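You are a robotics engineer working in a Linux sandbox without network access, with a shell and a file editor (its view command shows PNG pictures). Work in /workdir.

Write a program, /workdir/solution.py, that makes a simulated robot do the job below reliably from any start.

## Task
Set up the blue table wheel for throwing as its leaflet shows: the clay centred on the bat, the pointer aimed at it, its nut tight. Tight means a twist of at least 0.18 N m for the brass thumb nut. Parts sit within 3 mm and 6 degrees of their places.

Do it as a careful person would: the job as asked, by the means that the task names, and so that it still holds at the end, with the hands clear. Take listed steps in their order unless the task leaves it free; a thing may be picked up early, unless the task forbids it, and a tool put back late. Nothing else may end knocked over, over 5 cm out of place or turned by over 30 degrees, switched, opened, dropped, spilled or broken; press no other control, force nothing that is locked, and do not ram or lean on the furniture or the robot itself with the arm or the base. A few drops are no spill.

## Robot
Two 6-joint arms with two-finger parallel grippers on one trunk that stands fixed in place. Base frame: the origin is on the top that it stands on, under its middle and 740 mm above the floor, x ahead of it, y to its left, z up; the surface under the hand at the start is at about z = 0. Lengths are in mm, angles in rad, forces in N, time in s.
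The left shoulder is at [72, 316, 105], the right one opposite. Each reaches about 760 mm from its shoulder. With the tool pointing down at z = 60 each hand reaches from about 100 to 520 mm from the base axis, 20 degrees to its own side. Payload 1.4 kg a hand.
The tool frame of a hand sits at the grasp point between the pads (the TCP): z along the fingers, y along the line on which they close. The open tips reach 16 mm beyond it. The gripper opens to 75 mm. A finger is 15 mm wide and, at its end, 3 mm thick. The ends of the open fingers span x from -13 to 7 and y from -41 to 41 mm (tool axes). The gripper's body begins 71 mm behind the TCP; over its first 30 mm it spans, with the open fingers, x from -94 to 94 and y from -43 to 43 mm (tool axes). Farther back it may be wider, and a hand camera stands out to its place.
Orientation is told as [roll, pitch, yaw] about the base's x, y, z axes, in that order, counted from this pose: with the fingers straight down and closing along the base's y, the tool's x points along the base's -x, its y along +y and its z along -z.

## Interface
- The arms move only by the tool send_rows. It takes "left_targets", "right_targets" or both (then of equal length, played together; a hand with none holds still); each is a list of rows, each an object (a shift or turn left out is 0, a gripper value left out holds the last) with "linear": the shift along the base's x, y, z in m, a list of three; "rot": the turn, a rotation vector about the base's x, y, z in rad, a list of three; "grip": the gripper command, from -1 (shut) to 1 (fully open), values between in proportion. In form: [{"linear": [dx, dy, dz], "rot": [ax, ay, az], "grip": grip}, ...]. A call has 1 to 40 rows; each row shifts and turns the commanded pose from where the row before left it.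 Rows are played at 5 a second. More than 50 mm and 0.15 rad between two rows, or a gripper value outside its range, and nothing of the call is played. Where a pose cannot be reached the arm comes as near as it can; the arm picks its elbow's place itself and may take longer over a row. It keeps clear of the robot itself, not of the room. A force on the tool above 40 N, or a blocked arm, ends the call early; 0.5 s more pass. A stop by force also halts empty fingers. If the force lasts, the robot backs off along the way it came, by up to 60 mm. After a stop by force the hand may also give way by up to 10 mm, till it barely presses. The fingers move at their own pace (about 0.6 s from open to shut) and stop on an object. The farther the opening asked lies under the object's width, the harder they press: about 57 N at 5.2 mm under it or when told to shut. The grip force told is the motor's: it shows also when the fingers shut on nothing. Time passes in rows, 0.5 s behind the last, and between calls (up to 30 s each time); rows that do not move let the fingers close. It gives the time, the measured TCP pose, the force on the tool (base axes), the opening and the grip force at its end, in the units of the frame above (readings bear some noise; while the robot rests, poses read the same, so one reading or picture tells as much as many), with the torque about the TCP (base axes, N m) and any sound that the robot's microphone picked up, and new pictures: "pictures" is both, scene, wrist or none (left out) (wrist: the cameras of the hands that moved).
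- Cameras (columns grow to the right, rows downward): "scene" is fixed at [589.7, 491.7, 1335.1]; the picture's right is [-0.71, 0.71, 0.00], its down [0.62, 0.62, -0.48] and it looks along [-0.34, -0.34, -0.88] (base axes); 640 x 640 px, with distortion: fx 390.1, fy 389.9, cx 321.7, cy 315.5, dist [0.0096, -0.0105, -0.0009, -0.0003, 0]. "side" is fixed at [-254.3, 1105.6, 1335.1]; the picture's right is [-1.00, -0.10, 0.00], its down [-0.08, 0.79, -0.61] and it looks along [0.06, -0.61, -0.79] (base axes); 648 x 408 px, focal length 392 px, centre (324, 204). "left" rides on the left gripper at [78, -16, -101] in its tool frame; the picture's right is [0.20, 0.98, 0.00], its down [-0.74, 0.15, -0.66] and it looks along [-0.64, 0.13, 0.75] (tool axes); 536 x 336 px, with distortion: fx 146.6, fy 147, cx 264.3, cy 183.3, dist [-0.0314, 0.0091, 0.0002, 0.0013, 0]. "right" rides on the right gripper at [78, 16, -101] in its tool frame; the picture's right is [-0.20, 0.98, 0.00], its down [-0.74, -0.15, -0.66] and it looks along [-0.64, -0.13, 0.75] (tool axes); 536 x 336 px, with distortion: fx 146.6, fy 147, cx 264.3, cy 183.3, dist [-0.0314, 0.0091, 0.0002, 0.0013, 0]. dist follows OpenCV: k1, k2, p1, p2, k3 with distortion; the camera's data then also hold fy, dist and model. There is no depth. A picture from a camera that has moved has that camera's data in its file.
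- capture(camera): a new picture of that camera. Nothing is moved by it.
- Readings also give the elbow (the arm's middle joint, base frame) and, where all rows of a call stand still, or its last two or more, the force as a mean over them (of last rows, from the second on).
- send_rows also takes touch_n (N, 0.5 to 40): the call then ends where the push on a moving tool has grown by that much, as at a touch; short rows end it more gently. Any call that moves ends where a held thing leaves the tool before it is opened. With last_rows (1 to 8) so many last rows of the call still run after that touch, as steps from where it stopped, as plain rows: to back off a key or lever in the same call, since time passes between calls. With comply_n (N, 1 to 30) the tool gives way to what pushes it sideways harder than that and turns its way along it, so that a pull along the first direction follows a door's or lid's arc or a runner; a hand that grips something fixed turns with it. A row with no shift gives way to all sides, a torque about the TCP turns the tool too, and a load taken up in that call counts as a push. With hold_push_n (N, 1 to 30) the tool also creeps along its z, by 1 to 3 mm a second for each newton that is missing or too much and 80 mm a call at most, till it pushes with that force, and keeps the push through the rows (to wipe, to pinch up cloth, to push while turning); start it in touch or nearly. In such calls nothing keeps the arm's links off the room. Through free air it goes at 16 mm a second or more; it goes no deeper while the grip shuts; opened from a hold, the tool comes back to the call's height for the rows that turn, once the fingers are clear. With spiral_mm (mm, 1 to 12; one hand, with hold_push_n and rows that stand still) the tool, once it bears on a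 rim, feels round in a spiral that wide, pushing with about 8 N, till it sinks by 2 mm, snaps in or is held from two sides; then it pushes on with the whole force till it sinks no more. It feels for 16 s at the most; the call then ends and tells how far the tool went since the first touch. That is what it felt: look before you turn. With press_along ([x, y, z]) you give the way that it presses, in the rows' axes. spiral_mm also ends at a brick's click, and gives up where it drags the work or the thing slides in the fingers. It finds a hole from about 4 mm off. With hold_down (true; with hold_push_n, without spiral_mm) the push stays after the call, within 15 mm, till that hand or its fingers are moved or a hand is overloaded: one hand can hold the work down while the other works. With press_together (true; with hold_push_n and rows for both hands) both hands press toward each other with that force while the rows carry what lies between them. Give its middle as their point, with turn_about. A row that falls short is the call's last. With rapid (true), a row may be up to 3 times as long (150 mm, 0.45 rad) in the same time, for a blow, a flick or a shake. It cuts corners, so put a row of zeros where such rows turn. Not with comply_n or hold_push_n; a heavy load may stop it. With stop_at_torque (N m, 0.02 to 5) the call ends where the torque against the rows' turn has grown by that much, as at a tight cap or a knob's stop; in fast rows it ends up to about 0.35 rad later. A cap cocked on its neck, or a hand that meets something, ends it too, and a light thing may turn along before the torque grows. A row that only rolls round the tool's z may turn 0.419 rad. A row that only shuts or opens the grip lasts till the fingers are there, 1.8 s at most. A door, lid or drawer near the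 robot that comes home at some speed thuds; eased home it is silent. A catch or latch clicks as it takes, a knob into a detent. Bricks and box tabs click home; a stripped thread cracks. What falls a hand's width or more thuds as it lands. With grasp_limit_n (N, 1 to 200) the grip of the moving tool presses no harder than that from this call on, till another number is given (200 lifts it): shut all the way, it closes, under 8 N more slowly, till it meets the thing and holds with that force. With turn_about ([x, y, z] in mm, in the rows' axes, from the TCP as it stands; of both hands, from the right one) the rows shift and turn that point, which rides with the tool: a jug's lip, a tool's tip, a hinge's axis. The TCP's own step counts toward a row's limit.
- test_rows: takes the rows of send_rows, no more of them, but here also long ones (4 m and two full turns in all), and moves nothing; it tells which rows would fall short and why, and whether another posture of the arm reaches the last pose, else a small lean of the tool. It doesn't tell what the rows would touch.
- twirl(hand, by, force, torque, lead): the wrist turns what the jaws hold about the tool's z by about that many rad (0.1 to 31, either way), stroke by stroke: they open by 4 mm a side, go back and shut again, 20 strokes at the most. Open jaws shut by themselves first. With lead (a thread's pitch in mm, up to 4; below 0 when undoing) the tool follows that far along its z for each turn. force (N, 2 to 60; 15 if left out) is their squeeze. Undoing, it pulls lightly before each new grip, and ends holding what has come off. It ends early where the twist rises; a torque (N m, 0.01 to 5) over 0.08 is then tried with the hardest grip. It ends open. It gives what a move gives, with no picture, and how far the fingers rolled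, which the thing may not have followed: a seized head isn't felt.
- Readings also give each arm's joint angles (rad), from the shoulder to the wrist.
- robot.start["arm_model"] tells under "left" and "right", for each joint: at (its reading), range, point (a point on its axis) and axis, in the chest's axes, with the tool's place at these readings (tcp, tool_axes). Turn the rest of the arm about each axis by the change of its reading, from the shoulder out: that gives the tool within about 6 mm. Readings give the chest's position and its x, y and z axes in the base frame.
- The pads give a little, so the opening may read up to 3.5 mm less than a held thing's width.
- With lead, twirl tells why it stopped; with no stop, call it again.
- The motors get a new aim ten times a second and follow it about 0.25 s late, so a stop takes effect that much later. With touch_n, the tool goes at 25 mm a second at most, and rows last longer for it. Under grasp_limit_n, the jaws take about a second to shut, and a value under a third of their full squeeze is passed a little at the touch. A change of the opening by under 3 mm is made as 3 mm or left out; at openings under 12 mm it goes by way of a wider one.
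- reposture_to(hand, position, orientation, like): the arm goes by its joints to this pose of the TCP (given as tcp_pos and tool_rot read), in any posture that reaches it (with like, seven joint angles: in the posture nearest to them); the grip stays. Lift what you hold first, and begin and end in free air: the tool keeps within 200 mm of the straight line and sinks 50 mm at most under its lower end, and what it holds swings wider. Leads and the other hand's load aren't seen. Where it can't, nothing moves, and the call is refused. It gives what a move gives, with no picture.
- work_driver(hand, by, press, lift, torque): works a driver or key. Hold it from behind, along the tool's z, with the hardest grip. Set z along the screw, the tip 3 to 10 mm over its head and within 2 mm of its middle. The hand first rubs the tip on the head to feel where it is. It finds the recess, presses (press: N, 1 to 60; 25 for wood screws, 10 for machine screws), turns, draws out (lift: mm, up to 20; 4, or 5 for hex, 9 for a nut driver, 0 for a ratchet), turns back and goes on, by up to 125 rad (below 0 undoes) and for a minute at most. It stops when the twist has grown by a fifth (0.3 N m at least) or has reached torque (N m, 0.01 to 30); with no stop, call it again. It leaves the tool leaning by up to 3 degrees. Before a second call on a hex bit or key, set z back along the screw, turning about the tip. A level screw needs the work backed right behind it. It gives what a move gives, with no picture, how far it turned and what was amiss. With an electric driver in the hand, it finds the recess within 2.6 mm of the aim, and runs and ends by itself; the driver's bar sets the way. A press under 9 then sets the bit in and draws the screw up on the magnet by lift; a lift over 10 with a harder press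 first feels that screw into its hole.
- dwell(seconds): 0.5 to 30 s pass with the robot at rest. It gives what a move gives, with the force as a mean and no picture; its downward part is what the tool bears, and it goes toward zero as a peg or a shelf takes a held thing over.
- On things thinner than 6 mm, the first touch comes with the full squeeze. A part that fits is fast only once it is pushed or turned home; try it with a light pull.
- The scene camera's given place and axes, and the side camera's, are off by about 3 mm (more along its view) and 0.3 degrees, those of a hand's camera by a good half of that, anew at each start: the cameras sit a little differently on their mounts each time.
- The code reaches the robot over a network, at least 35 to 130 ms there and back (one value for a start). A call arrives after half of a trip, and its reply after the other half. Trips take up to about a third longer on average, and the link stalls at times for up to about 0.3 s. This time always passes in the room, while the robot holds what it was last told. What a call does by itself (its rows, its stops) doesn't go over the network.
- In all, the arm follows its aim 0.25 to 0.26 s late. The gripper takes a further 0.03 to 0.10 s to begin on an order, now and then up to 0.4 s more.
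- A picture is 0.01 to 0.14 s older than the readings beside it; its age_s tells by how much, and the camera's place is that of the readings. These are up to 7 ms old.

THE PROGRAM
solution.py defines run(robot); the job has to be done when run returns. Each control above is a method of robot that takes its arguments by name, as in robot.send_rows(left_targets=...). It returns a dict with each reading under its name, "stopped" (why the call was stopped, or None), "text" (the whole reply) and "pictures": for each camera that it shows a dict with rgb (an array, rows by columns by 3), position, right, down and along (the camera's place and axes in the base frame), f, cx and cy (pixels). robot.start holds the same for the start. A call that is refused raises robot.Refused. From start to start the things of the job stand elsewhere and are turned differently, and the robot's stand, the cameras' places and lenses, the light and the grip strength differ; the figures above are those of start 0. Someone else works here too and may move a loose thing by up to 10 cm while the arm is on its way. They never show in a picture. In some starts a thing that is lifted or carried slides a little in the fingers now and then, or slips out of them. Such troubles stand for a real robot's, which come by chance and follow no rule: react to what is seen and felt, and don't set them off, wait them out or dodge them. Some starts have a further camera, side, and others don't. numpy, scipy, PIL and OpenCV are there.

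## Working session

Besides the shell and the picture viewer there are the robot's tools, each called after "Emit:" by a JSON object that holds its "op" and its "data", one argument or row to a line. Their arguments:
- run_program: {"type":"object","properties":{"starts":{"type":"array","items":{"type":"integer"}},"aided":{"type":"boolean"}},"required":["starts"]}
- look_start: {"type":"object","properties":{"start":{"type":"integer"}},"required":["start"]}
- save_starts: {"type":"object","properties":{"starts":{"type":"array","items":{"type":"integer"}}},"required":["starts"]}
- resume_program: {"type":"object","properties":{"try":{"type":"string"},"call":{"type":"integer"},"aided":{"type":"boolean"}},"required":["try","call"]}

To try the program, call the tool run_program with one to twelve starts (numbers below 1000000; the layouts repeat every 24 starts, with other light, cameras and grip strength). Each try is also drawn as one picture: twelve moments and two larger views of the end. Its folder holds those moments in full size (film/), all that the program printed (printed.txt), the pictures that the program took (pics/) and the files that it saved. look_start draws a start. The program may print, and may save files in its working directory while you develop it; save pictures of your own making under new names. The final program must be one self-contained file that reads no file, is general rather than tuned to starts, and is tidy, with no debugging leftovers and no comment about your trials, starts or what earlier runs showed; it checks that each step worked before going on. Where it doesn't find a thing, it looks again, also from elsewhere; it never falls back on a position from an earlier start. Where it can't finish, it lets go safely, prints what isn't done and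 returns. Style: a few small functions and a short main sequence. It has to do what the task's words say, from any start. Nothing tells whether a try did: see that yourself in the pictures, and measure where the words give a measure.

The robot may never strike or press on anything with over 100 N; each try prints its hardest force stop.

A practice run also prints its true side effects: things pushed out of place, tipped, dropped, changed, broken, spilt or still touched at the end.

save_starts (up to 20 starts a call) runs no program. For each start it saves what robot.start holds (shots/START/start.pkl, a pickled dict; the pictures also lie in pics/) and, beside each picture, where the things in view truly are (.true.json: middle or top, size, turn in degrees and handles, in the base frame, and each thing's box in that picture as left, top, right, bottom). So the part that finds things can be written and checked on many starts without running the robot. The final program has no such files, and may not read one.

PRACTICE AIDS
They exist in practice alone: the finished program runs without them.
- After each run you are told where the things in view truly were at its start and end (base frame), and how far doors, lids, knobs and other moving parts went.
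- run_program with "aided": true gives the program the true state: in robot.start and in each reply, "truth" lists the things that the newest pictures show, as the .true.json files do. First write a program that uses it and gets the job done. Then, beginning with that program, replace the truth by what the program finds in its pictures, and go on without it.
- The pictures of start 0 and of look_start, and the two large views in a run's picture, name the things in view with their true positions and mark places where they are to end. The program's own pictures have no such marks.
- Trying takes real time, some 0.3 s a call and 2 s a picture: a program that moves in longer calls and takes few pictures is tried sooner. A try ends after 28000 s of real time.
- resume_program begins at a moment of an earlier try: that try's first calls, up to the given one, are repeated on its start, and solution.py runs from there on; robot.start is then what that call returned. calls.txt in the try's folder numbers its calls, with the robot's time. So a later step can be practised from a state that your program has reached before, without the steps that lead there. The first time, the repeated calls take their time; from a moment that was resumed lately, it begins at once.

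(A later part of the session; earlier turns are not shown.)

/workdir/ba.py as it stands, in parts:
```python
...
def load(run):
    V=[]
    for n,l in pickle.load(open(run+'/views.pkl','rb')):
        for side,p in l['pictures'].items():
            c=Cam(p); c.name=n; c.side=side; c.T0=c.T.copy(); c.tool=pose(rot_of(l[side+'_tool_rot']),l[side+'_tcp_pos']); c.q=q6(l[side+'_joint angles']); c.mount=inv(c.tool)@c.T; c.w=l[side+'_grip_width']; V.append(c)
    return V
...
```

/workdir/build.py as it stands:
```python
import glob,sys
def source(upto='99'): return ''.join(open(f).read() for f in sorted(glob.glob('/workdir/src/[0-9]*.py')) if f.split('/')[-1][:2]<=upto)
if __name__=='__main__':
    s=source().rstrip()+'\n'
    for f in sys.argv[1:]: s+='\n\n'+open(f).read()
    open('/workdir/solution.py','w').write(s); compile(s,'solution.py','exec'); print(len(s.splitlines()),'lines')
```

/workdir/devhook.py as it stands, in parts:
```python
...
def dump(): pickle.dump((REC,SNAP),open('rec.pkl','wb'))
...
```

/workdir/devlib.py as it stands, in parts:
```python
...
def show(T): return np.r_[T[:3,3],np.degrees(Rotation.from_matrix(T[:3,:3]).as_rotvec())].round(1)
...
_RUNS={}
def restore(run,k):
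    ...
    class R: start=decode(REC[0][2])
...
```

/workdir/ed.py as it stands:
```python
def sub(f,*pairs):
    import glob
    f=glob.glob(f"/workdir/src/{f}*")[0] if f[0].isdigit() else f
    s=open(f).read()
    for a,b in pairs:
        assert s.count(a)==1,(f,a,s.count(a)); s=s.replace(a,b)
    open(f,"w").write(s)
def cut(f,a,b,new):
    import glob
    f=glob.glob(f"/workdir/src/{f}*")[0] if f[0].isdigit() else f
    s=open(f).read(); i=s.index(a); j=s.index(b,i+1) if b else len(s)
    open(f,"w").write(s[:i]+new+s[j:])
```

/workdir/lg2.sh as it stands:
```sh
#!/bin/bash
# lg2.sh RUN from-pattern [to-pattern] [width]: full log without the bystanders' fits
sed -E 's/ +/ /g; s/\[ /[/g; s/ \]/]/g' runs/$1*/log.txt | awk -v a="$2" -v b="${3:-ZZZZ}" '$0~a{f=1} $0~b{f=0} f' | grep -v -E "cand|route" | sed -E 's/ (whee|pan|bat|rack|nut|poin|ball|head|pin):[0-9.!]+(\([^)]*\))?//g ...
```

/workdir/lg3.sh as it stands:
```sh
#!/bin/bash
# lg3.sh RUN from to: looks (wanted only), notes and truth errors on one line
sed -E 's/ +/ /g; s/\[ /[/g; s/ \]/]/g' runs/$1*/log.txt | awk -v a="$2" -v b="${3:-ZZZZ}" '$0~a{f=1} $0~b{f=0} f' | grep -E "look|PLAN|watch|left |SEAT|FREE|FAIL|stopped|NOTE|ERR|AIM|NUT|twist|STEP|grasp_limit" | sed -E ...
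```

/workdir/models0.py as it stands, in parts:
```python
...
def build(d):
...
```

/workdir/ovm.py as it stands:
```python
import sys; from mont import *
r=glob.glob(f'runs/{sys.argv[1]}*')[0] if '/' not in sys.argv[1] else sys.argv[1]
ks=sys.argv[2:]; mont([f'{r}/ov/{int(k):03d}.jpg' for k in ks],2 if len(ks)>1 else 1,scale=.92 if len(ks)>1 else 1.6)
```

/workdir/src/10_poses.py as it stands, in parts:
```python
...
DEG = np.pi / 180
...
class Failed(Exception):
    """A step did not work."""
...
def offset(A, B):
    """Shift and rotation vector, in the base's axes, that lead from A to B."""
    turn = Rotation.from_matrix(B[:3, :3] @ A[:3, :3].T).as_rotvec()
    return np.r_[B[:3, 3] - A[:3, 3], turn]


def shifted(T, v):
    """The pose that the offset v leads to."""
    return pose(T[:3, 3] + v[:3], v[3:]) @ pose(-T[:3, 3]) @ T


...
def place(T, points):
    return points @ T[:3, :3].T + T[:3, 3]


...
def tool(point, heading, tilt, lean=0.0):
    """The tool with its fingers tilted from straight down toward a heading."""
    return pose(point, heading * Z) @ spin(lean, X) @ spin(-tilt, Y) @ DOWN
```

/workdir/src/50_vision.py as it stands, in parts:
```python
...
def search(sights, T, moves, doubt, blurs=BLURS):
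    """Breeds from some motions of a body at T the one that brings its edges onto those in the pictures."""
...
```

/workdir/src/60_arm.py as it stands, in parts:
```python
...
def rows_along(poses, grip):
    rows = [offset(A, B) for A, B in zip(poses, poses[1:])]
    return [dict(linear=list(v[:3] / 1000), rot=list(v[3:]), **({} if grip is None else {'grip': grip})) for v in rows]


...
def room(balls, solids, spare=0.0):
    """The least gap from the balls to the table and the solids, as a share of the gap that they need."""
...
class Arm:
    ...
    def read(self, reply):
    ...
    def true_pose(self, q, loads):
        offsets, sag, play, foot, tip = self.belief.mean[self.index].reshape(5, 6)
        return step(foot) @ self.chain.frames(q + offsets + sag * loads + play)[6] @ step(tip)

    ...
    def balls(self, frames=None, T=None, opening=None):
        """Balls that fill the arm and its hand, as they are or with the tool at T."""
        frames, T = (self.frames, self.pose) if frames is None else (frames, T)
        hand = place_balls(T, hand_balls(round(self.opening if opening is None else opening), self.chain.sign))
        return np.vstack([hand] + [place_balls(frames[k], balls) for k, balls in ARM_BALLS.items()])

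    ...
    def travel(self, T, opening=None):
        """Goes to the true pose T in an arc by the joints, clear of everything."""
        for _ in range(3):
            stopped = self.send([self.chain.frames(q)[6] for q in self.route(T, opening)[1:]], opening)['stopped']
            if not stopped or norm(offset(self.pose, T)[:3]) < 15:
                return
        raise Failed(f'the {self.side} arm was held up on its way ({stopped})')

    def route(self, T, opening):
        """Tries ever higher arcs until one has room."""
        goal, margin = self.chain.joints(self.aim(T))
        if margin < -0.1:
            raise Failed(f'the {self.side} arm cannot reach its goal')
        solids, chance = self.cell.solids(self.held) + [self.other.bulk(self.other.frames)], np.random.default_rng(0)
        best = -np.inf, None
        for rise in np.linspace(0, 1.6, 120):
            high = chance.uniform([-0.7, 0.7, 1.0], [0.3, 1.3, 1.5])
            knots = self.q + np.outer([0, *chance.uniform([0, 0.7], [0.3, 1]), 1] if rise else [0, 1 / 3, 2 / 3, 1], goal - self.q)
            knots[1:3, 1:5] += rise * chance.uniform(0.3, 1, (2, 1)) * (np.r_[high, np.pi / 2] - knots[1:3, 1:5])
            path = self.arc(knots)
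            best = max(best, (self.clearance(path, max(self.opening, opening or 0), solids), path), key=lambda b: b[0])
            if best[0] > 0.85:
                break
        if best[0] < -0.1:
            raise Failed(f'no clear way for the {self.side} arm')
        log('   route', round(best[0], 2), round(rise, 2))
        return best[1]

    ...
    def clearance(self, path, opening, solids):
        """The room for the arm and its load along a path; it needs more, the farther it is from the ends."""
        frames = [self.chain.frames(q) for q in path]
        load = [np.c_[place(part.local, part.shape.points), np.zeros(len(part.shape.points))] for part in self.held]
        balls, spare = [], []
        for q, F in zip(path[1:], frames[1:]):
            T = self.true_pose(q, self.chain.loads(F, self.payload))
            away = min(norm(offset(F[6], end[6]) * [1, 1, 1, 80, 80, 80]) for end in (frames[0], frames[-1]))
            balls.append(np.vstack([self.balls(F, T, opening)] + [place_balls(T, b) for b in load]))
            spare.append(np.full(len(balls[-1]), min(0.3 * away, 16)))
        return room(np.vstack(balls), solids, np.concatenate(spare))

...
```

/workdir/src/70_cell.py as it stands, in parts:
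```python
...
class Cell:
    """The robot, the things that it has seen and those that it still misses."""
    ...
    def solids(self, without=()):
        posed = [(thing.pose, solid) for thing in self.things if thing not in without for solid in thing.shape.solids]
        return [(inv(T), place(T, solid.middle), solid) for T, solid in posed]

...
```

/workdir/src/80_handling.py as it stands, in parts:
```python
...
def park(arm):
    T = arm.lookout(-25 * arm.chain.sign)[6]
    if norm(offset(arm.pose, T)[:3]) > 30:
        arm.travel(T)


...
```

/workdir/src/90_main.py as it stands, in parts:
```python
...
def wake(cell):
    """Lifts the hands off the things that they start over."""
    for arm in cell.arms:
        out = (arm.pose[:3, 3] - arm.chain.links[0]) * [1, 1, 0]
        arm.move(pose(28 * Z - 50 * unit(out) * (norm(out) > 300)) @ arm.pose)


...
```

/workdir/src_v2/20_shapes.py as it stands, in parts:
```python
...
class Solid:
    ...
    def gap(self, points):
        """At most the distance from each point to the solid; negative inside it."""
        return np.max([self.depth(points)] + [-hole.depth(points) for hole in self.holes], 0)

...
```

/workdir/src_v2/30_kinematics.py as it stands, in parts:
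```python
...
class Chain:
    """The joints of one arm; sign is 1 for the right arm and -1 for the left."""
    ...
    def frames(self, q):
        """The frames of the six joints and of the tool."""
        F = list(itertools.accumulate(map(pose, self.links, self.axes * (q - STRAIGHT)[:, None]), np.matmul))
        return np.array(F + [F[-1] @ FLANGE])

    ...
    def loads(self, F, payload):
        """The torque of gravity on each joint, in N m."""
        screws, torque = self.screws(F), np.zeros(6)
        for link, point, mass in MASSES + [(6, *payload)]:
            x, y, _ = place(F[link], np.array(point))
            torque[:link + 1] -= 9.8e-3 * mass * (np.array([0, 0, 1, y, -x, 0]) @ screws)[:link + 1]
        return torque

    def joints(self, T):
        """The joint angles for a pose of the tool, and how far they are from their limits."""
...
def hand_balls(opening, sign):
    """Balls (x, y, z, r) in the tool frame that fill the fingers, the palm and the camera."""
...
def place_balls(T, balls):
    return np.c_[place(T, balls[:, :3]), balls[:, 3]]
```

View /workdir/runs/029_start59/film.png

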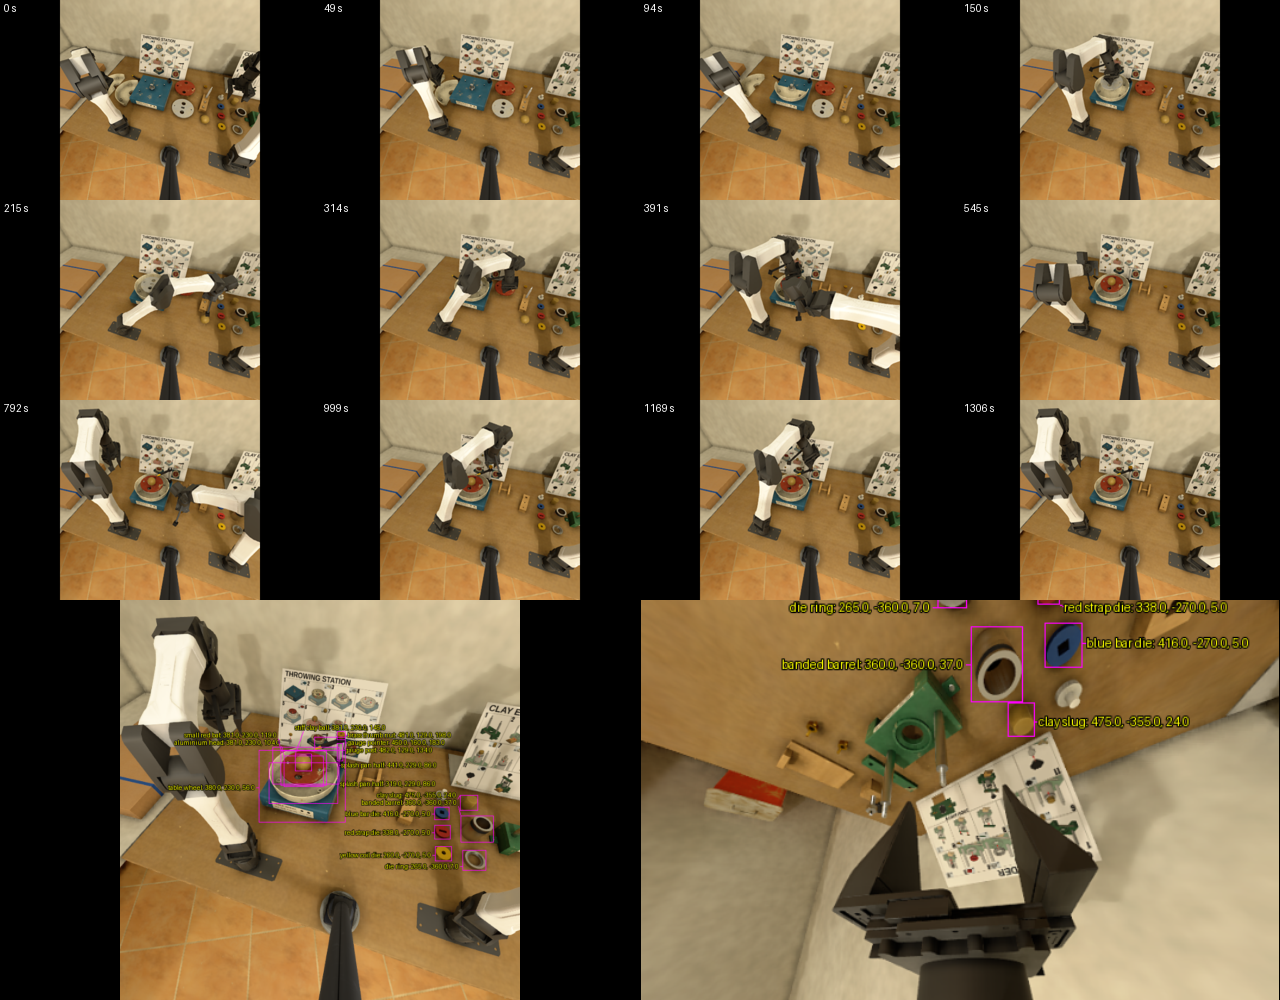

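```bash
cd /workdir && ./lg2.sh 029_start59 "STEP pointer" "NOTE the pointer slipped" 210 | cut -c1-210
```

```text
STEP pointer
PLAN pointer left 0.33 True [-0.6 0. 18.5 0. 180. 0.]
291 t482.4 r n27 at [318.5 -420.8 266.] want [-127.7 -509.9 95.4] lag [0.4 -0.6 1.4] F [1. -0.3 -0.5] M [0.01, 0.0, 0.01] w 50.2 0.1 ['head pan, tilt: [0.3, 0.932]']
292 t490.6 l n37 at [481.6 369.2 73.6] want [83.9 148.6 -193.4] lag [-8.9 -22.1 23.] F [-4.5 2.1 27.5] M [-0.41, -0.44, -0.16] w 39.2 0.0 ['head pan, tilt: [0.3, 0.932]']
 look293 l [2. 1.4 6.2 -0.2 -1.2 0.2] POIN:0.60!5
 ERR pointer [0.9 -0.2 -0.8 0.2 0.]
294 t492.6 l n2 at [479.2 362.4 86.7] want [5.8 21.8 -29.6] lag [-10.2 -30.3 36.7] F [-1.3 -0.2 11.1] M [-0.03, -0.21, 0.04] w 39.4 0.2 @ 2 (left hand): the force on the tool passed its limit at 55 N (the readi
 look295 l [-1. 0.8 -2.5 0. 0.5 0.1] POIN:0.60
 ERR pointer [0.7 -0.1 -0.8 0.2 0.]
296 t494.9 l n3 at [472.7 356.2 84.9] want [10.9 29.8 -48.1] lag [-16.5 -36.8 48.8] F [0.1 2.1 12.9] M [0.01, 0.3, -0.11] w 39.4 0.1 @ 3 (left hand): the force on the tool passed its limit at 56 N (the readings
 look297 l [0.2 0.2 -0.3 -0. 0. -0.] POIN:0.65
 ERR pointer [1. -0.2 -0.9 0.2 0.]
298 t497.2 l n13 {'touch_n': 10} at [471.1 354.1 86.7] want [16.3 36.7 -65.9] lag [-18.1 -39.1 68.1] F [-2.8 -0.5 1.8] M [0.0, 0.04, -0.04] w 39.4 0.1 @ 3 (left hand): TOUCH
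 look299 l [-0.1 0.6 -1.4 0.1 0.2 0.1] POIN:0.63
 ERR pointer [1. -0.3 -0.9 0.2 0.]
300 t499.2 l n1 {'grasp_limit_n': 200} at [473.8 355.2 85.6] want [0. 0. 0.] lag [2.9 0.4 0.4] F [-0.8 0.1 3.4] M [0.06, 0.0, -0.01] w 0.0 40.3 ['head pan, tilt: [0.3, 0.932]', 'stops so far: 2, the hardest at 
301 t500.2 l n1 at [467.3 356.9 84.8] want [0. 0. 0.] lag [-6.4 1.9 -1.] F [-0.2 1.5 4.1] M [-0.03, -0.02, 0.03] w 37.9 0.1 ['head pan, tilt: [0.3, 0.932]', 'stops so far: 2, the hardest at 56 N']
302 t501.6 l n4 at [474.9 357.7 108.8] want [0.3 -0.3 32.] lag [8. 1. -7.2] F [-2.6 -1. -1.4] M [0.03, -0.08, -0.04] w 38.0 0.0 ['left hand out of reach, approached as far as the arm can: row 4 (row 4: joint 4 
NOTE the pointer was missed by the fingers
303 t506.1 l n19 at [465.5 431.8 181.7] want [-5.9 74.8 77.9] lag [-3.3 -2. -1.5] F [1.1 -0.2 0.1] M [-0.01, -0.03, -0.02] w 75.0 0.0 ['head pan, tilt: [0.3, 0.932]', 'stops so far: 2, the hardest at 56 N']
 watch left 4.95 [469. 434.2 183.5 0. 155. 0.]
 look304 l [0.6 -1.3 0.4 -0.2 -0.2 -0.4]
305 t510.9 l n16 at [488. 401.7 184.9] want [23.9 -28.8 -0.2] lag [0.2 0.1 1.6] F [-3.4 -0.1 -0.6] M [-0.02, 0.0, -0.03] w 75.0 0.0 ['head pan, tilt: [0.3, 0.932]', 'stops so far: 2, the hardest at 56 N']
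 watch left 4.58 [487.8 401.5 183.5 -78.7 136.3 17.5]
 look306 l [0.6 0.3 0.5 0.1 -0.2 -0.1]
307 t517.5 l n25 at [401. 494.5 137.8] want [-92.2 95.8 -41.] lag [-1. 1. -2.7] F [1.5 1.5 0.6] M [-0.01, 0.04, 0.0] w 75.0 0.1 ['head pan, tilt: [0.3, 0.932]', 'stops so far: 2, the hardest at 56 N']
 watch left 4.53 [402.4 494.4 141.1 32.6 121.6 -17.]
 look308 l [0.2 0.2 -1.4 -0.7 -0.1 0.1] post:0.55
309 t545.0 l n13 at [443.2 416.7 105.1] want [44.9 -82.4 -30.8] lag [-0.1 0.6 1.1] F [1.2 1.4 0.4] M [-0.02, 0.04, 0.01] w 75.0 0.0 ['head pan, tilt: [0.3, 0.932]', 'stops so far: 2, the hardest at 56 N']
 watch left 4.48 [443.5 415.5 102.1 -16.3 124.1 8.5]
 look310 l [-0.7 0.3 -1. 0.2 0.2 -0.]
311 t550.0 l n17 at [501.2 438.3 124.6] want [55.9 22.6 12.1] lag [1.2 -0.1 1.9] F [-2.9 -1.6 -1.5] M [0.03, -0.01, 0.01] w 75.0 0.0 ['head pan, tilt: [0.3, 0.932]', 'stops so far: 2, the hardest at 56 N']
 watch left 4.45 [499.6 438.5 121.8 59.8 144.5 -13.3]
 look312 l [-0.8 1.3 0.5 0.1 0.1 0.2] post:0.76
PLAN pointer left 0.48 True [-0.6 0. 18.5 0. 180. 0.]
313 t581.5 l n35 at [486.9 393.1 52.7] want [-10.1 -44.8 -75.7] lag [-0.3 -0.6 1.2] F [-1.4 -0.2 0.5] M [0.0, -0.02, 0.0] w 38.0 0.1 ['head pan, tilt: [0.3, 0.932]', 'stops so far: 2, the hardest at 56 N']
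 look314 l [0.4 1.3 0.5 0.3 -0.2 0.4] POIN:0.53([0.2 -0. -0.3]1.5)
 ERR pointer [0.4 1.3 0.5 1.8 0.]
315 t583.4 l n1 at [487.2 394.2 50.5] want [-0.6 0.3 -2.2] lag [0.4 -0.5 -0.7] F [-3. -0.3 -1.4] M [-0.01, 0.01, 0.0] w 38.0 0.1 ['head pan, tilt: [0.3, 0.932]', 'stops so far: 2, the hardest at 56 N']
 look316 l [0.4 -0. 0.3 0. -0.2 -0.1] POIN:0.56
 ERR pointer [1.3 1. 0.5 1.9 0.]
317 t585.2 l n1 at [485.6 394.5 35.9] want [-0.7 0.8 -14.] lag [-1.2 -0.2 -0.8] F [1.8 0.6 0.4] M [0.03, 0.0, 0.02] w 38.0 0.0 ['head pan, tilt: [0.3, 0.932]', 'stops so far: 2, the hardest at 56 N']
318 t586.0 l n1 at [486.8 394.7 37.] want [1. 0.2 0.6] lag [0.2 -0. 0.5] F [-2.5 -1.8 -0.4] M [0.0, -0.04, -0.02] w 38.0 0.1 ['head pan, tilt: [0.3, 0.932]', 'stops so far: 2, the hardest at 56 N']
 look319 l [0.4 0. 0.1 0. -0.1 0.] POIN:0.43
 ERR pointer [1.5 1. 0.5 2. 0.]
320 t588.3 l n3 {'touch_n': 10} at [486.5 395. 19.8] want [-0.3 0.4 -18.] lag [-0.3 0.2 0.7] F [1.2 0.8 5.8] M [0.09, 0.1, -0.04] w 38.0 0.0 ['head pan, tilt: [0.3, 0.932]', 'stops so far: 2, the hardest at 56 
321 t589.1 l n1 {'touch_n': 10} at [486.6 395. 19.7] want [0.5 -0.1 -0.4] lag [-0.4 0.1 0.3] F [-2.4 -1.6 1.6] M [0.01, 0.03, -0.03] w 38.0 0.1 ['head pan, tilt: [0.3, 0.932]', 'stops so far: 2, the hardest at 
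 look322 l [0.1 0.2 0. 0. -0. 0.] POIN:0.41
 ERR pointer [1.5 0.9 0.4 2. 0.]
323 t591.1 l n1 {'grasp_limit_n': 200} at [484.3 395.1 19.3] want [0. 0. 0.] lag [-2.4 -0.1 -0.5] F [-3.6 0. 1.] M [0.03, 0.05, -0.01] w 21.4 58.8 ['head pan, tilt: [0.3, 0.932]', 'stops so far: 2, the hardest 
324 t592.9 l n6 at [486.2 396.7 47.3] want [0.3 -0.3 32.] lag [2.2 1.9 -3.7] F [-1.2 -0.1 -0.7] M [0.0, -0.05, 0.01] w 21.4 58.2 ['head pan, tilt: [0.3, 0.932]', 'stops so far: 2, the hardest at 56 N']
325 t593.6 l n1 at [486.7 396.9 62.7] want [0.1 -0.1 15.] lag [0.6 0.2 0.4] F [-2. -0.3 -1.8] M [-0.01, 0.01, 0.03] w 21.4 58.0 ['head pan, tilt: [0.3, 0.932]', 'stops so far: 2, the hardest at 56 N']
 look326 l [0.9 -0.6 0.5 0. -0.2 -0.1] POIN*:0.59
 ERR pointer [1.7 2.3 2.8 2.5 1.]
327 t598.0 l n30 at [446.7 417. 58.9] want [-139.1 98.4 -27.3] lag [97.5 -77.8 22.9] F [0.3 -0.7 -0.3] M [0.01, -0.02, 0.01] w 0.0 44.8 @ 10 (left hand): the held thing left the tool; the commanded pose is now 
```

```bash
cd /workdir && ./lg2.sh 029_start50 "STEP clay" "NOTE the ball" 210 ; ./lg3.sh 029_start50 "STEP second pan" "STEP head" | head -20; grep -n "force on the tool" runs/029_start59/log.txt | grep -v "as much as was asked" | cut -c1-330
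```

```text
STEP clay
PLAN ball right 0.79 False [-5.6 0. 27.8 0. 140. 0.]
188 t336.7 r n22 at [256.8 -282.1 76.7] want [-36.2 -407.3 -90.2] lag [0.8 -0.6 -0.9] F [0.3 0.3 1.2] M [-0.02, -0.03, 0.0] w 74.8 0.1 
 look189 r [-0.9 -0.1 -0.4 0.1 0.1 -0.] BALL:0.64([0.1 0.1 0.1]1.5) post:0.79
 ERR ball [-2. -0.8 0.3 0.2 0.]
190 t338.7 r n1 at [255.9 -282.5 77.4] want [0.1 0.9 1.9] lag [-0.2 -1.2 -0.4] F [1.1 1.3 0.9] M [-0.01, 0.0, -0.06] w 74.8 0.1 
191 t339.5 r n1 at [256. -282. 77.] want [0.2 0.9 0.3] lag [-0.1 -0.4 -0.7] F [0.7 -0.2 1.5] M [-0.02, 0.0, -0.03] w 74.8 0.0 
 look192 r [-0. 0. 0.1 0. -0.1 -0.] BALL:0.57 post:0.80
 ERR ball [-2. -0.8 0.3 0.2 0.]
193 t341.5 r n1 at [256. -281.9 77.1] want [-0. 0.6 -21.7] lag [0. -0.6 21.7] F [0.2 -0.4 0.6] M [-0.02, 0.04, -0.04] w 74.8 0.0 ["right hand out of reach, approached as far as the arm can: row 1 (row 1: the ar
194 t342.3 r n1 at [256. -281.9 77.1] want [-0. 0.4 -15.2] lag [0. -0.4 15.2] F [1.3 0.3 0.6] M [0.01, 0.05, -0.01] w 74.8 0.0 ["right hand out of reach, approached as far as the arm can: row 1 (row 1: the arm 
195 t343.1 r n1 at [256. -281.9 77.1] want [-0. 0.4 -13.] lag [0. -0.4 13.] F [0.7 -0.8 0.9] M [0.03, 0.02, -0.03] w 74.8 0.2 ["right hand out of reach, approached as far as the arm can: row 1 (row 1: the arm w
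196 t343.9 r n1 at [256. -281.9 77.1] want [-0. 0.4 -13.] lag [0. -0.4 13.] F [0.3 0.6 0.9] M [-0.03, 0.06, -0.04] w 74.8 0.1 ["right hand out of reach, approached as far as the arm can: row 1 (row 1: the arm w
197 t344.7 r n1 at [256. -281.9 77.1] want [-0. 0.3 -10.8] lag [0. -0.3 10.8] F [0.2 0. 1.5] M [-0.04, 0.06, 0.0] w 74.8 0.1 ["right hand out of reach, approached as far as the arm can: row 1 (row 1: the arm wo
 look198 r [0.1 0.1 -0. -0. -0.1 -0.] BALL:0.61 post:0.80
 ERR ball [-1.9 -0.8 0.4 0.2 0.]
199 t346.7 r n9 {'touch_n': 10} at [256.1 -281.9 77.] want [-0.2 0.6 -49.3] lag [0.2 -0.6 49.3] F [0.7 0.7 0.5] M [-0.01, 0.03, -0.05] w 74.8 0.1 ["right hand out of reach, approached as far as the arm can: row
200 t347.5 r n6 {'touch_n': 10} at [256.1 -281.9 77.] want [-0.2 0.4 -34.5] lag [0.2 -0.4 34.5] F [0.5 -0.1 -0.1] M [-0.01, 0.03, -0.04] w 74.8 0.0 ["right hand out of reach, approached as far as the arm can: r
201 t348.3 r n5 {'touch_n': 10} at [256.1 -281.9 77.] want [-0.2 0.4 -29.5] lag [0.2 -0.4 29.5] F [0.8 0.8 0.6] M [0.04, 0.04, 0.0] w 74.8 0.1 ["right hand out of reach, approached as far as the arm can: row 1 
202 t349.1 r n5 {'touch_n': 10} at [256.1 -281.9 77.] want [-0.2 0.4 -29.5] lag [0.2 -0.4 29.5] F [0.6 1. 0.6] M [-0.03, 0.03, -0.06] w 74.8 0.1 ["right hand out of reach, approached as far as the arm can: row 
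203 t349.9 r n5 {'touch_n': 10} at [256.1 -281.9 77.] want [-0.1 0.3 -24.6] lag [0.1 -0.3 24.6] F [0.3 1.5 1.2] M [-0.02, 0.01, -0.06] w 74.8 0.0 ["right hand out of reach, approached as far as the arm can: row
 look204 r [0. 0. -0. -0. -0. -0.] BALL:0.65 post:0.78
 ERR ball [-1.9 -0.8 0.4 0.2 0.]
205 t356.3 r n1 {'grasp_limit_n': 6} at [257. -281.7 77.4] want [0. 0. 0.] lag [0.8 0.1 0.4] F [0.3 1.7 0.5] M [-0.01, 0.0, -0.02] w 0.0 40.5 
206 t357.5 r n1 at [257. -281.7 77.4] want [0. 0. 0.] lag [0. 0. 0.] F [1.5 0. 0.6] M [0.01, 0.02, -0.01] w 74.8 0.0 
207 t359.1 r n5 at [257.6 -280.8 128.5] want [0.5 -0. 49.8] lag [0.2 0.9 0.6] F [-0.5 -0.4 -1.1] M [-0.02, -0.02, 0.01] w 74.8 0.0 

STEP second pan half
PLAN pan left 0.7 False [-62.5 101.6 35.3 -42. 142.3 -3.]
 look40 l PAN:0.20 | ERR pan [65. 9.5 0.5 0.3 0.]
NOTE the pan is not where it was
 watch left 4.95 [338.4 504.3 183.5 0. 155. 0.]
 look42 l
 watch left 4.95 [366.4 467.8 183.5 -96.7 126. 21.4]
 look44 l 
 watch left 4.49 [291. 419.1 141.1 -48.6 117.3 25.3]
 look46 l
 watch left 4.53 [181.1 498.9 148.2 0. 125. 0.]
 look48 l
 watch left 4.12 [281.2 468.6 194.6 -59.8 144.5 13.3]
 look50 l
PLAN pan left 0.7 False [-62.5 101.6 35.3 -42. 142.3 -3.]
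 look52 l PAN:0.86 | ERR pan [-1. 2.3 1.1 0.2 0.]
 look54 l PAN:0.88 | ERR pan [-1. 2.2 1.2 0.2 0.]
 look56 l PAN:0.86 | ERR pan [-1. 2.2 1.2 0.2 0.]
 look58 l PAN:0.89 | ERR pan [-1.1 2.2 1.2 0.2 0.]
513:294 t492.6 l n2  at [479.2 362.4  86.7] want [  5.8  21.8 -29.6] lag [-10.2 -30.3  36.7] F [-1.3 -0.2 11.1] M [-0.03, -0.21, 0.04] w 39.4 0.2 stopped in row 2 (left hand): the force on the tool passed its limit at 55 N (the readings are from after the stop); the commanded pose is now the measured one ['head pan, tilt: [0.3, 
516:296 t494.9 l n3  at [472.7 356.2  84.9] want [ 10.9  29.8 -48.1] lag [-16.5 -36.8  48.8] F [ 0.1  2.1 12.9] M [0.01, 0.3, -0.11] w 39.4 0.1 stopped in row 3 (left hand): the force on the tool passed its limit at 56 N (the readings are from after the stop); the commanded pose is now the measured one ['head pan, tilt: [0.3, 0.
```

```bash
cd /workdir && grep -E "^(193|199) " runs/029_start50/log.txt | cut -c150-900; grep -E "^(292|294|302) " runs/029_start59/log.txt | cut -c120-900; python - <<'E'
import build; exec(build.source('90')); exec(open('devlib.py').read())
for run,ks in (('029_start50',(192,)),('029_start59',(293,295,314))):
  for k in ks:
    c,arm,v,w=restore(run,k); print(k,arm.q.round(2),show(arm.pose), arm.frames[:,:3,3].round(0).tolist())
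    b=arm.balls(); S=c.solids()
    print('room',room(b,S))
    for t in c.things:
        if t.name in('pan','wheel','post','ball','pointer'): print(t.name,show(t.pose))
E
python ovm.py 029_start59 293 295
```

```text
t hand out of reach, approached as far as the arm can: row 1 (row 1: the arm would meet the robot's body; short by 22.0 mm and 0.017 rad)"]
 0.1  ["right hand out of reach, approached as far as the arm can: row 1 (row 1: the arm would meet the robot's body; short by 6.0 mm and 0.0 rad)"]
1, -0.44, -0.16] w 39.2 0.0  ['head pan, tilt: [0.3, 0.932]']
0.21, 0.04] w 39.4 0.2 stopped in row 2 (left hand): the force on the tool passed its limit at 55 N (the readings are from after the stop); the commanded pose is now the measured one ['head pan, tilt: [0.3, 0.932]', 'stops so far: 1, the hardest at 55 N', 'stopped in row 2 (left hand): the force on the tool passed its limit at 55 N (the readings are from after the stop); the commanded pose is now the measured one']
0.04] w 38.0 0.0  ['left hand out of reach, approached as far as the arm can: row 4 (row 4: joint 4 at its end (1 is at the shoulder); short by 5.0 mm and 0.0 rad)', 'head pan, tilt: [0.3, 0.932]', 'stops so far: 2, the hardest at 56 N']
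192 [ 0.11 -0.79  2.59  0.63  1.59  0.13] [ 256.  -282.    77.    -1.7  140.3    0.6] [[60.0, -300.0, 105.0], [80.0, -298.0, 105.0], [-107.0, -318.0, 291.0], [144.0, -291.0, 294.0], [192.0, -285.0, 238.0], [192.0, -285.0, 238.0], [268.0, -274.0, 84.0]]
room 1.0
wheel [375.  124.4  -0.2  -0.   -0.2  -0.7]
pan [375.3 124.   66.3  -0.2  -0.1  89.2]
post [ 447.6 -251.6    4.2    0.1    0.     3.6]
pointer [490.6 299.9  -0.1  -0.1  -0.1  89.5]
ball [ 261.8 -281.    -0.1   -0.    -0.     2.5]
pan [374.4 123.9  66.4   0.1   0.1 -90.6]
293 [-0.3   0.78  0.97  1.39  1.44  0.9 ] [ 481.7  369.2   73.7   94.7 -148.4    9.9] [[60.0, 300.0, 105.0], [79.0, 306.0, 105.0], [257.0, 361.0, 293.0], [497.0, 435.0, 308.0], [498.0, 435.0, 234.0], [498.0, 435.0, 234.0], [489.0, 374.0, 73.0]]
room -0.7951547710000852
wheel [377.4 229.9  -0.1   0.    0.   -0. ]
pan [378.1 229.1  66.3  -0.2  -0.   89.9]
pan [377.6 229.   66.2   0.1  -0.1 -89.9]
post [479.7 127.5  66.2   0.5  -0.4  43. ]
pointer [490.  392.7  -0.2  -0.1  -0.1  66.6]
ball [377.7 228.8 123.1  -0.6   0.9  42.6]
295 [-0.3   0.77  0.97  1.41  1.39  0.9 ] [ 479.3  362.5   86.8   94.6 -146.9   14.4] [[60.0, 300.0, 105.0], [79.0, 306.0, 105.0], [255.0, 360.0, 295.0], [495.0, 435.0, 311.0], [494.0, 434.0, 237.0], [494.0, 434.0, 237.0], [484.0, 365.0, 80.0]]
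room 1.0
wheel [377.3 229.9  -0.2   0.    0.   -0. ]
pan [378.  229.2  66.3  -0.2  -0.   89.9]
pan [377.6 229.   66.2   0.1  -0.1 -89.8]
post [479.7 127.6  66.2   0.4  -0.4  43. ]
pointer [489.9 392.7  -0.2  -0.1  -0.1  66.9]
ball [377.6 228.9 123.1  -0.6   0.9  42.7]
314 [-0.31  0.75  1.08  1.23  1.54  0.91] [486.9 393.1  52.7 -97.7 149.1  -2.8] [[60.0, 300.0, 105.0], [79.0, 306.0, 105.0], [251.0, 360.0, 298.0], [492.0, 436.0, 292.0], [497.0, 438.0, 218.0], [497.0, 438.0, 218.0], [495.0, 395.0, 52.0]]
room 1.0
wheel [376.6 230.3  -0.1   0.1   0.    0. ]
pan [377.4 229.6  66.4  -0.2  -0.   90. ]
pan [376.9 229.3  66.2   0.1  -0.1 -89.7]
post [479.1 128.2  66.2   0.5  -0.4  43.4]
ball [376.9 229.3 123.1  -0.6   0.9  42.8]
pointer [487.5 395.3   1.1  -1.2  -1.3  67.3]
```

View /workdir/v/l.png

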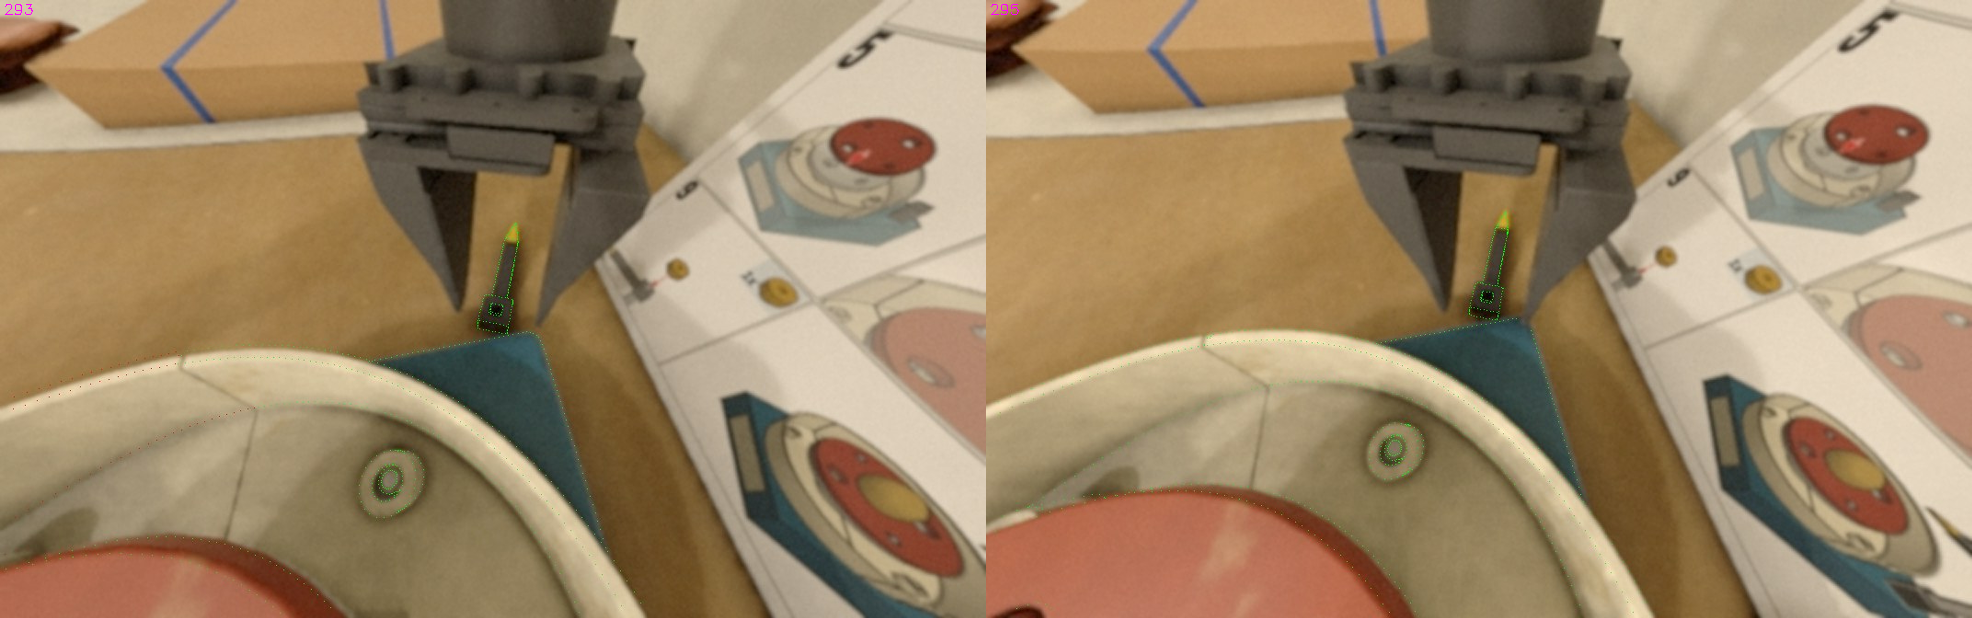

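```bash
cd /workdir && grep -B3 -A1 -E "^(292) " runs/029_start59/log.txt | cut -c1-150; cat > f1.py <<'E'
import build; exec(build.source('90')); exec(open('devlib.py').read())
def log(*a): print(*a)
c,arm,v,w=restore('029_start59',293)
REC=_RUNS['029_start59'][0]
def who(b,things):
    out=[]
    for t in things:
        for i,s in enumerate(t.shape.solids):
            g=s.gap(place(inv(t.pose),b[:,:3]))-b[:,3]; k=g.argmin(); out.append((round(g[k],1),t.name or 'x',i,k))
    return sorted(out)[:2]
print(who(arm.balls(),c.things), len(hand_balls(39,-1)))
rows=REC[292][1]['left_targets']; arm.read(REC[291][2]); T=arm.reading
for r in rows:
    T=shifted(T,np.r_[np.array(r['linear'])*1000,r['rot']]); q,m=arm.chain.joints(T); F=arm.chain.frames(q); P=arm.true_pose(q,arm.chain.loads(F,arm.payload))
    print(P[:3,3].round(),q.round(2),round(m,2),who(arm.balls(F,P,39),c.things))
E
python f1.py | tail -22
```

```text
   route 1.0 0.0
291 t482.4 r n27  at [ 318.5 -420.8  266. ] want [-127.7 -509.9   95.4] lag [ 0.4 -0.6  1.4] F [ 1.  -0.3 -0.5] M [0.01, 0.0, 0.01] w 50.2 0.1  ['head
   route 0.95 0.09
292 t490.6 l n37  at [481.6 369.2  73.6] want [  83.9  148.6 -193.4] lag [ -8.9 -22.1  23. ] F [-4.5  2.1 27.5] M [-0.41, -0.44, -0.16] w 39.2 0.0  ['
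   look293 l [ 2.   1.4  6.2 -0.2 -1.2  0.2] POIN:0.60!5 whee:0.46 pan:0.30 pan:0.77!8 bat:0.35
[445. 303. 188.] [-0.2   0.28  1.31  1.18  1.05 -0.21] 0.36 [(np.float64(41.6), 'bat', 0, np.int64(2)), (np.float64(51.6), 'head', 0, np.int64(2))]
[449. 310. 180.] [-0.21  0.32  1.28  1.19  1.09 -0.12] 0.35 [(np.float64(39.3), 'bat', 0, np.int64(2)), (np.float64(42.9), 'head', 0, np.int64(2))]
[453. 317. 170.] [-0.22  0.37  1.25  1.2   1.14 -0.03] 0.34 [(np.float64(38.9), 'bat', 0, np.int64(37)), (np.float64(40.3), 'pan', 0, np.int64(2))]
[457. 324. 161.] [-0.23  0.41  1.22  1.21  1.18  0.07] 0.33 [(np.float64(29.0), 'bat', 0, np.int64(37)), (np.float64(30.7), 'pan', 0, np.int64(2))]
[462. 331. 150.] [-0.24  0.45  1.2   1.22  1.22  0.16] 0.32 [(np.float64(20.9), 'pan', 0, np.int64(2)), (np.float64(35.2), 'bat', 0, np.int64(46))]
[466. 337. 140.] [-0.24  0.49  1.17  1.23  1.26  0.26] 0.3 [(np.float64(18.3), 'pan', 0, np.int64(6)), (np.float64(41.1), 'pan', 3, np.int64(2))]
[470. 344. 130.] [-0.25  0.53  1.15  1.24  1.3   0.35] 0.3 [(np.float64(13.9), 'pan', 0, np.int64(37)), (np.float64(37.6), 'pan', 3, np.int64(37))]
[473. 350. 120.] [-0.26  0.57  1.12  1.25  1.34  0.43] 0.29 [(np.float64(16.4), 'pan', 0, np.int64(46)), (np.float64(34.9), 'wheel', 0, np.int64(2))]
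[476. 356. 110.] [-0.26  0.61  1.1   1.26  1.37  0.5 ] 0.28 [(np.float64(23.7), 'pan', 0, np.int64(51)), (np.float64(27.6), 'wheel', 0, np.int64(2))]
[479. 361. 101.] [-0.27  0.64  1.09  1.26  1.4   0.57] 0.27 [(np.float64(23.4), 'wheel', 0, np.int64(37)), (np.float64(28.8), 'pan', 0, np.int64(59))]
[481. 366.  93.] [-0.27  0.67  1.07  1.27  1.43  0.63] 0.26 [(np.float64(14.5), 'wheel', 0, np.int64(37)), (np.float64(33.5), 'pan', 0, np.int64(63))]
[483. 370.  86.] [-0.28  0.69  1.06  1.28  1.45  0.69] 0.26 [(np.float64(7.8), 'wheel', 0, np.int64(37)), (np.float64(39.2), 'pan', 0, np.int64(64))]
[485. 374.  79.] [-0.28  0.71  1.04  1.28  1.47  0.73] 0.25 [(np.float64(4.9), 'wheel', 0, np.int64(37)), (np.float64(44.4), 'pan', 0, np.int64(64))]
[486. 377.  73.] [-0.29  0.73  1.03  1.29  1.49  0.77] 0.25 [(np.float64(6.5), 'wheel', 0, np.int64(37)), (np.float64(41.1), 'pointer', 0, np.int64(0))]
[487. 380.  69.] [-0.29  0.75  1.02  1.29  1.51  0.81] 0.25 [(np.float64(9.8), 'wheel', 0, np.int64(37)), (np.float64(36.6), 'pointer', 0, np.int64(0))]
[488. 383.  64.] [-0.29  0.76  1.02  1.29  1.52  0.83] 0.24 [(np.float64(13.0), 'wheel', 0, np.int64(37)), (np.float64(32.7), 'pointer', 0, np.int64(0))]
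[489. 385.  61.] [-0.29  0.77  1.01  1.29  1.53  0.85] 0.24 [(np.float64(15.6), 'wheel', 0, np.int64(37)), (np.float64(29.6), 'pointer', 0, np.int64(0))]
[489. 386.  58.] [-0.29  0.78  1.01  1.3   1.54  0.87] 0.24 [(np.float64(17.6), 'wheel', 0, np.int64(46)), (np.float64(26.9), 'pointer', 0, np.int64(0))]
[489. 388.  56.] [-0.3   0.79  1.    1.3   1.54  0.89] 0.24 [(np.float64(19.3), 'wheel', 0, np.int64(46)), (np.float64(24.7), 'pointer', 0, np.int64(0))]
[490. 389.  54.] [-0.3   0.8   1.    1.3   1.55  0.9 ] 0.24 [(np.float64(20.8), 'wheel', 0, np.int64(46)), (np.float64(22.9), 'pointer', 0, np.int64(0))]
[490. 390.  52.] [-0.3   0.8   0.99  1.3   1.55  0.91] 0.24 [(np.float64(21.2), 'pointer', 0, np.int64(0)), (np.float64(22.1), 'wheel', 0, np.int64(46))]
[490. 391.  50.] [-0.3   0.81  0.99  1.3   1.56  0.92] 0.23 [(np.float64(19.7), 'pointer', 0, np.int64(0)), (np.float64(23.3), 'wheel', 0, np.int64(46))]
```

```bash
cd /workdir && python - <<'E'
from ed import *
sub('60',
("""            best = max(best, (self.clearance(path, max(self.opening, opening or 0), solids), path), key=lambda b: b[0])""",
 """            best = max(best, (self.clearance(path, opening, solids), path), key=lambda b: b[0])"""),
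("""        for q, F in zip(path[1:], frames[1:]):
            T = self""","""        for row, (q, F) in enumerate(zip(path[1:], frames[1:])):
            T = self"""),
("""self.balls(F, T, opening)] + [place_balls(T, b) for b in load]))
            spare.append(np.full(len(balls[-1]), min(0.3 * away, 16)))""",
"""self.balls(F, T, opening if row > 1 else None)] + [place_balls(T, b) for b in load]))
            spare.append(np.full(len(balls[-1]), min(0.35 * away, 20)))"""),
("""            if not stopped or norm(offset(self.pose, T)[:3]) < 15:
                return
        raise Failed(f'the {self.side} arm was held up on its way ({stopped})')""",
"""            if norm(offset(self.pose, T)[:3]) < 18:
                return
        raise Failed(f'the {self.side} arm was held up on its way ({stopped or "out of reach"})')"""))
E
cat > x9.py <<'E'
def go(robot):
    cell=Cell(robot); wake(cell); L,R=cell.arms; park(L); park(R); out=[]
    ch=np.random.default_rng(1); n=0
    while n<450:
        az=ch.uniform(-1,1.2); r=ch.uniform(120,300); T=tool((60+r*np.cos(az),-300+r*np.sin(az),ch.uniform(15,120)),az+ch.uniform(-1.6,1.6),ch.uniform(-40,70)*DEG)
        q,m=R.chain.joints(T)
        if m<0.06: continue
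        n+=1; Q=R.q+np.linspace(0,1,9)[1:,None]*(q-R.q)
        rows=rows_along([R.reading]+[R.chain.frames(x)[6] for x in Q],None)
        r=robot.test_rows(right_targets=rows); out.append((T,q,r['text']))
        if n<6 or 'body' in r['text'] and n<40: log(r.keys(),r['text'])
    pickle.dump(out,open('probe.pkl','wb'))
E
python build.py devhook.py x9.py
```

```text
1725 lines
```

Emit:
{"op": "run_program", "data": {
  "starts": [50],
  "aided": true
}}

```text
start 50: the program ran to its end; ended at 52 s after 454 calls; force stops 0; side effects: none; picture: runs/030_start50/film.png
truly, at the start (base frame, mm): splash pan half middle [326.0, 354.0, 20.0], turned -1.0 degrees; splash pan half middle [376.0, 508.0, 20.0], turned 0.0 degrees; aluminium head middle [251.0, -102.0, 10.0], turned -82.0 degrees; small red bat middle [496.0, -98.0, 33.0], turned -89.0 degrees; stiff clay ball middle [274.0, -276.0, 22.0], turned -61.0 degrees; bat pin middle [363.0, -255.0, 29.0], turned -83.0 degrees; bat pin middle [408.0, -249.0, 29.0], turned -83.0 degrees; gauge post middle [458.0, -243.0, 72.0], turned -83.0 degrees; gauge pointer middle [493.0, 351.0, 8.0], turned -90.0 degrees; brass thumb nut middle [552.0, -217.0, 7.0], turned -70.0 degrees; pin rack middle [413.0, -249.0, 15.0], turned -83.0 degrees; blue bar die middle [416.0, -370.0, 5.0], turned -90.0 degrees; red strap die middle [338.0, -370.0, 5.0], turned -90.0 degrees; white piston middle [495.0, -370.0, 19.0], turned -90.0 degrees; banded barrel middle [360.0, -460.0, 37.0], turned -90.0 degrees; table wheel middle [380.0, 130.0, 56.0], turned -90.0 degrees
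truly, at the end (base frame, mm): splash pan half middle [326.0, 354.0, 20.0], turned -1.0 degrees; splash pan half middle [376.0, 508.0, 20.0], turned 0.0 degrees; aluminium head middle [251.0, -102.0, 10.0], turned -82.0 degrees; small red bat middle [496.0, -98.0, 33.0], turned -89.0 degrees; stiff clay ball middle [274.0, -276.0, 22.0], turned -61.0 degrees; bat pin middle [363.0, -255.0, 29.0], turned -83.0 degrees; bat pin middle [408.0, -249.0, 29.0], turned -83.0 degrees; gauge post middle [458.0, -243.0, 72.0], turned -83.0 degrees; gauge pointer middle [493.0, 351.0, 8.0], turned -90.0 degrees; brass thumb nut middle [552.0, -217.0, 7.0], turned -70.0 degrees; banded barrel middle [360.0, -460.0, 37.0], turned -90.0 degrees; red strap die middle [338.0, -370.0, 5.0], turned -90.0 degrees; die ring middle [265.0, -460.0, 7.0], turned -90.0 degrees; yellow coil die middle [260.0, -370.0, 5.0], turned -90.0 degrees; blue bar die middle [416.0, -370.0, 5.0], turned -90.0 degrees; clay slug middle [475.0, -455.0, 24.0], turned -90.0 degrees
```

```bash
cd /workdir && grep dict_keys runs/030_start50/log.txt | cut -c1-500 | head -6; cat > f2.py <<'E'
import build,re; exec(build.source('90')); exec(open('devlib.py').read())
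P=pickle.load(open('runs/030_start50/probe.pkl','rb'))
from collections import Counter
ch=Chain(1); rows=[]
for T,q,t in P:
    m=re.search(r'row 8[^)]*',t); why=m.group(0)[:40] if m else 'ok'
    b=place_balls(T,hand_balls(40,1)); F=ch.frames(q)
    rad=np.hypot(b[:,0]-60,b[:,1]+300)-b[:,3]
    wr=np.hypot(*(F[4][:2,3]-[60,-300]))
    rows.append((why,rad.min(),wr,F[4][2,3],q))
print(Counter(r[0] for r in rows))
bad=[r for r in rows if 'body' in r[0]]; ok=[r for r in rows if r[0]=='ok']
for r in sorted(bad,key=lambda r:-r[1])[:14]: print('bad',np.array(r[1:4]).round(),r[4])
for r in sorted(ok,key=lambda r:r[1])[:14]: print('ok',np.array(r[1:4]).round(),r[4])
E
python f2.py
```

```text
dict_keys(['stopped', 'text', 'every row is in reach', 'truth', 'pictures']) every row is in reach
dict_keys(['stopped', 'text', 'every row is in reach', 'truth', 'pictures']) every row is in reach
dict_keys(['stopped', 'text', 'every row is in reach', 'truth', 'pictures']) every row is in reach
dict_keys(['stopped', 'text', 'every row is in reach', 'truth', 'pictures']) every row is in reach
dict_keys(['stopped', 'text', 'every row is in reach', 'truth', 'pictures']) every row is in reach
dict_keys(['stopped', 'text', 'right hand would fall short', 'truth', 'pictures']) right hand would fall short: row 8 (row 8: the arm would meet the robot's body; short by 15.0 mm and 0.017 rad; no clear posture reaches the last pose from here; it does with the tool turned by [-0.175, 0.087, -0.175] rad about the base axes)
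Counter({'ok': 429, 'row 8 (row 8: the arm would meet the rob': 21})
ok [ -8.  97. 198.] [ 0.98 -0.89  2.72  0.89  1.53 -0.09]
ok [ -3.  99. 189.] [ 0.73 -0.87  2.75  0.86  1.55 -0.05]
ok [ -3.  35. 173.] [ 0.5  -1.39  2.86  1.14  2.4   0.9 ]
ok [  1.  44. 225.] [ 0.63 -1.4   2.73  0.85  1.91  0.23]
ok [  9.  64. 217.] [-1.37 -1.23  2.73  0.86  1.09 -0.44]
ok [ 12.  83. 233.] [-0.35 -1.07  2.65  0.83  1.29 -0.3 ]
ok [ 13. 107. 216.] [ 0.24 -0.87  2.66  0.83  1.38 -0.31]
ok [ 20. 128. 287.] [ 0.38 -0.64  2.28  1.28  1.47 -0.43]
ok [ 21.  68. 182.] [-1.2  -1.21  2.85  0.82  0.91 -0.66]
ok [ 25. 100. 189.] [-0.77 -0.88  2.76  0.83  1.28 -0.56]
ok [ 28. 110. 239.] [-0.07 -0.88  2.58  0.82  1.3  -0.36]
ok [ 34.  72. 215.] [ 0.35 -0.97  2.65  1.18  0.87 -1.15]
ok [ 35. 107. 205.] [ 0.23 -0.79  2.66  0.96  1.33 -0.64]
ok [ 39.  98. 183.] [-0.85 -0.88  2.78  0.83  1.17 -0.73]
```

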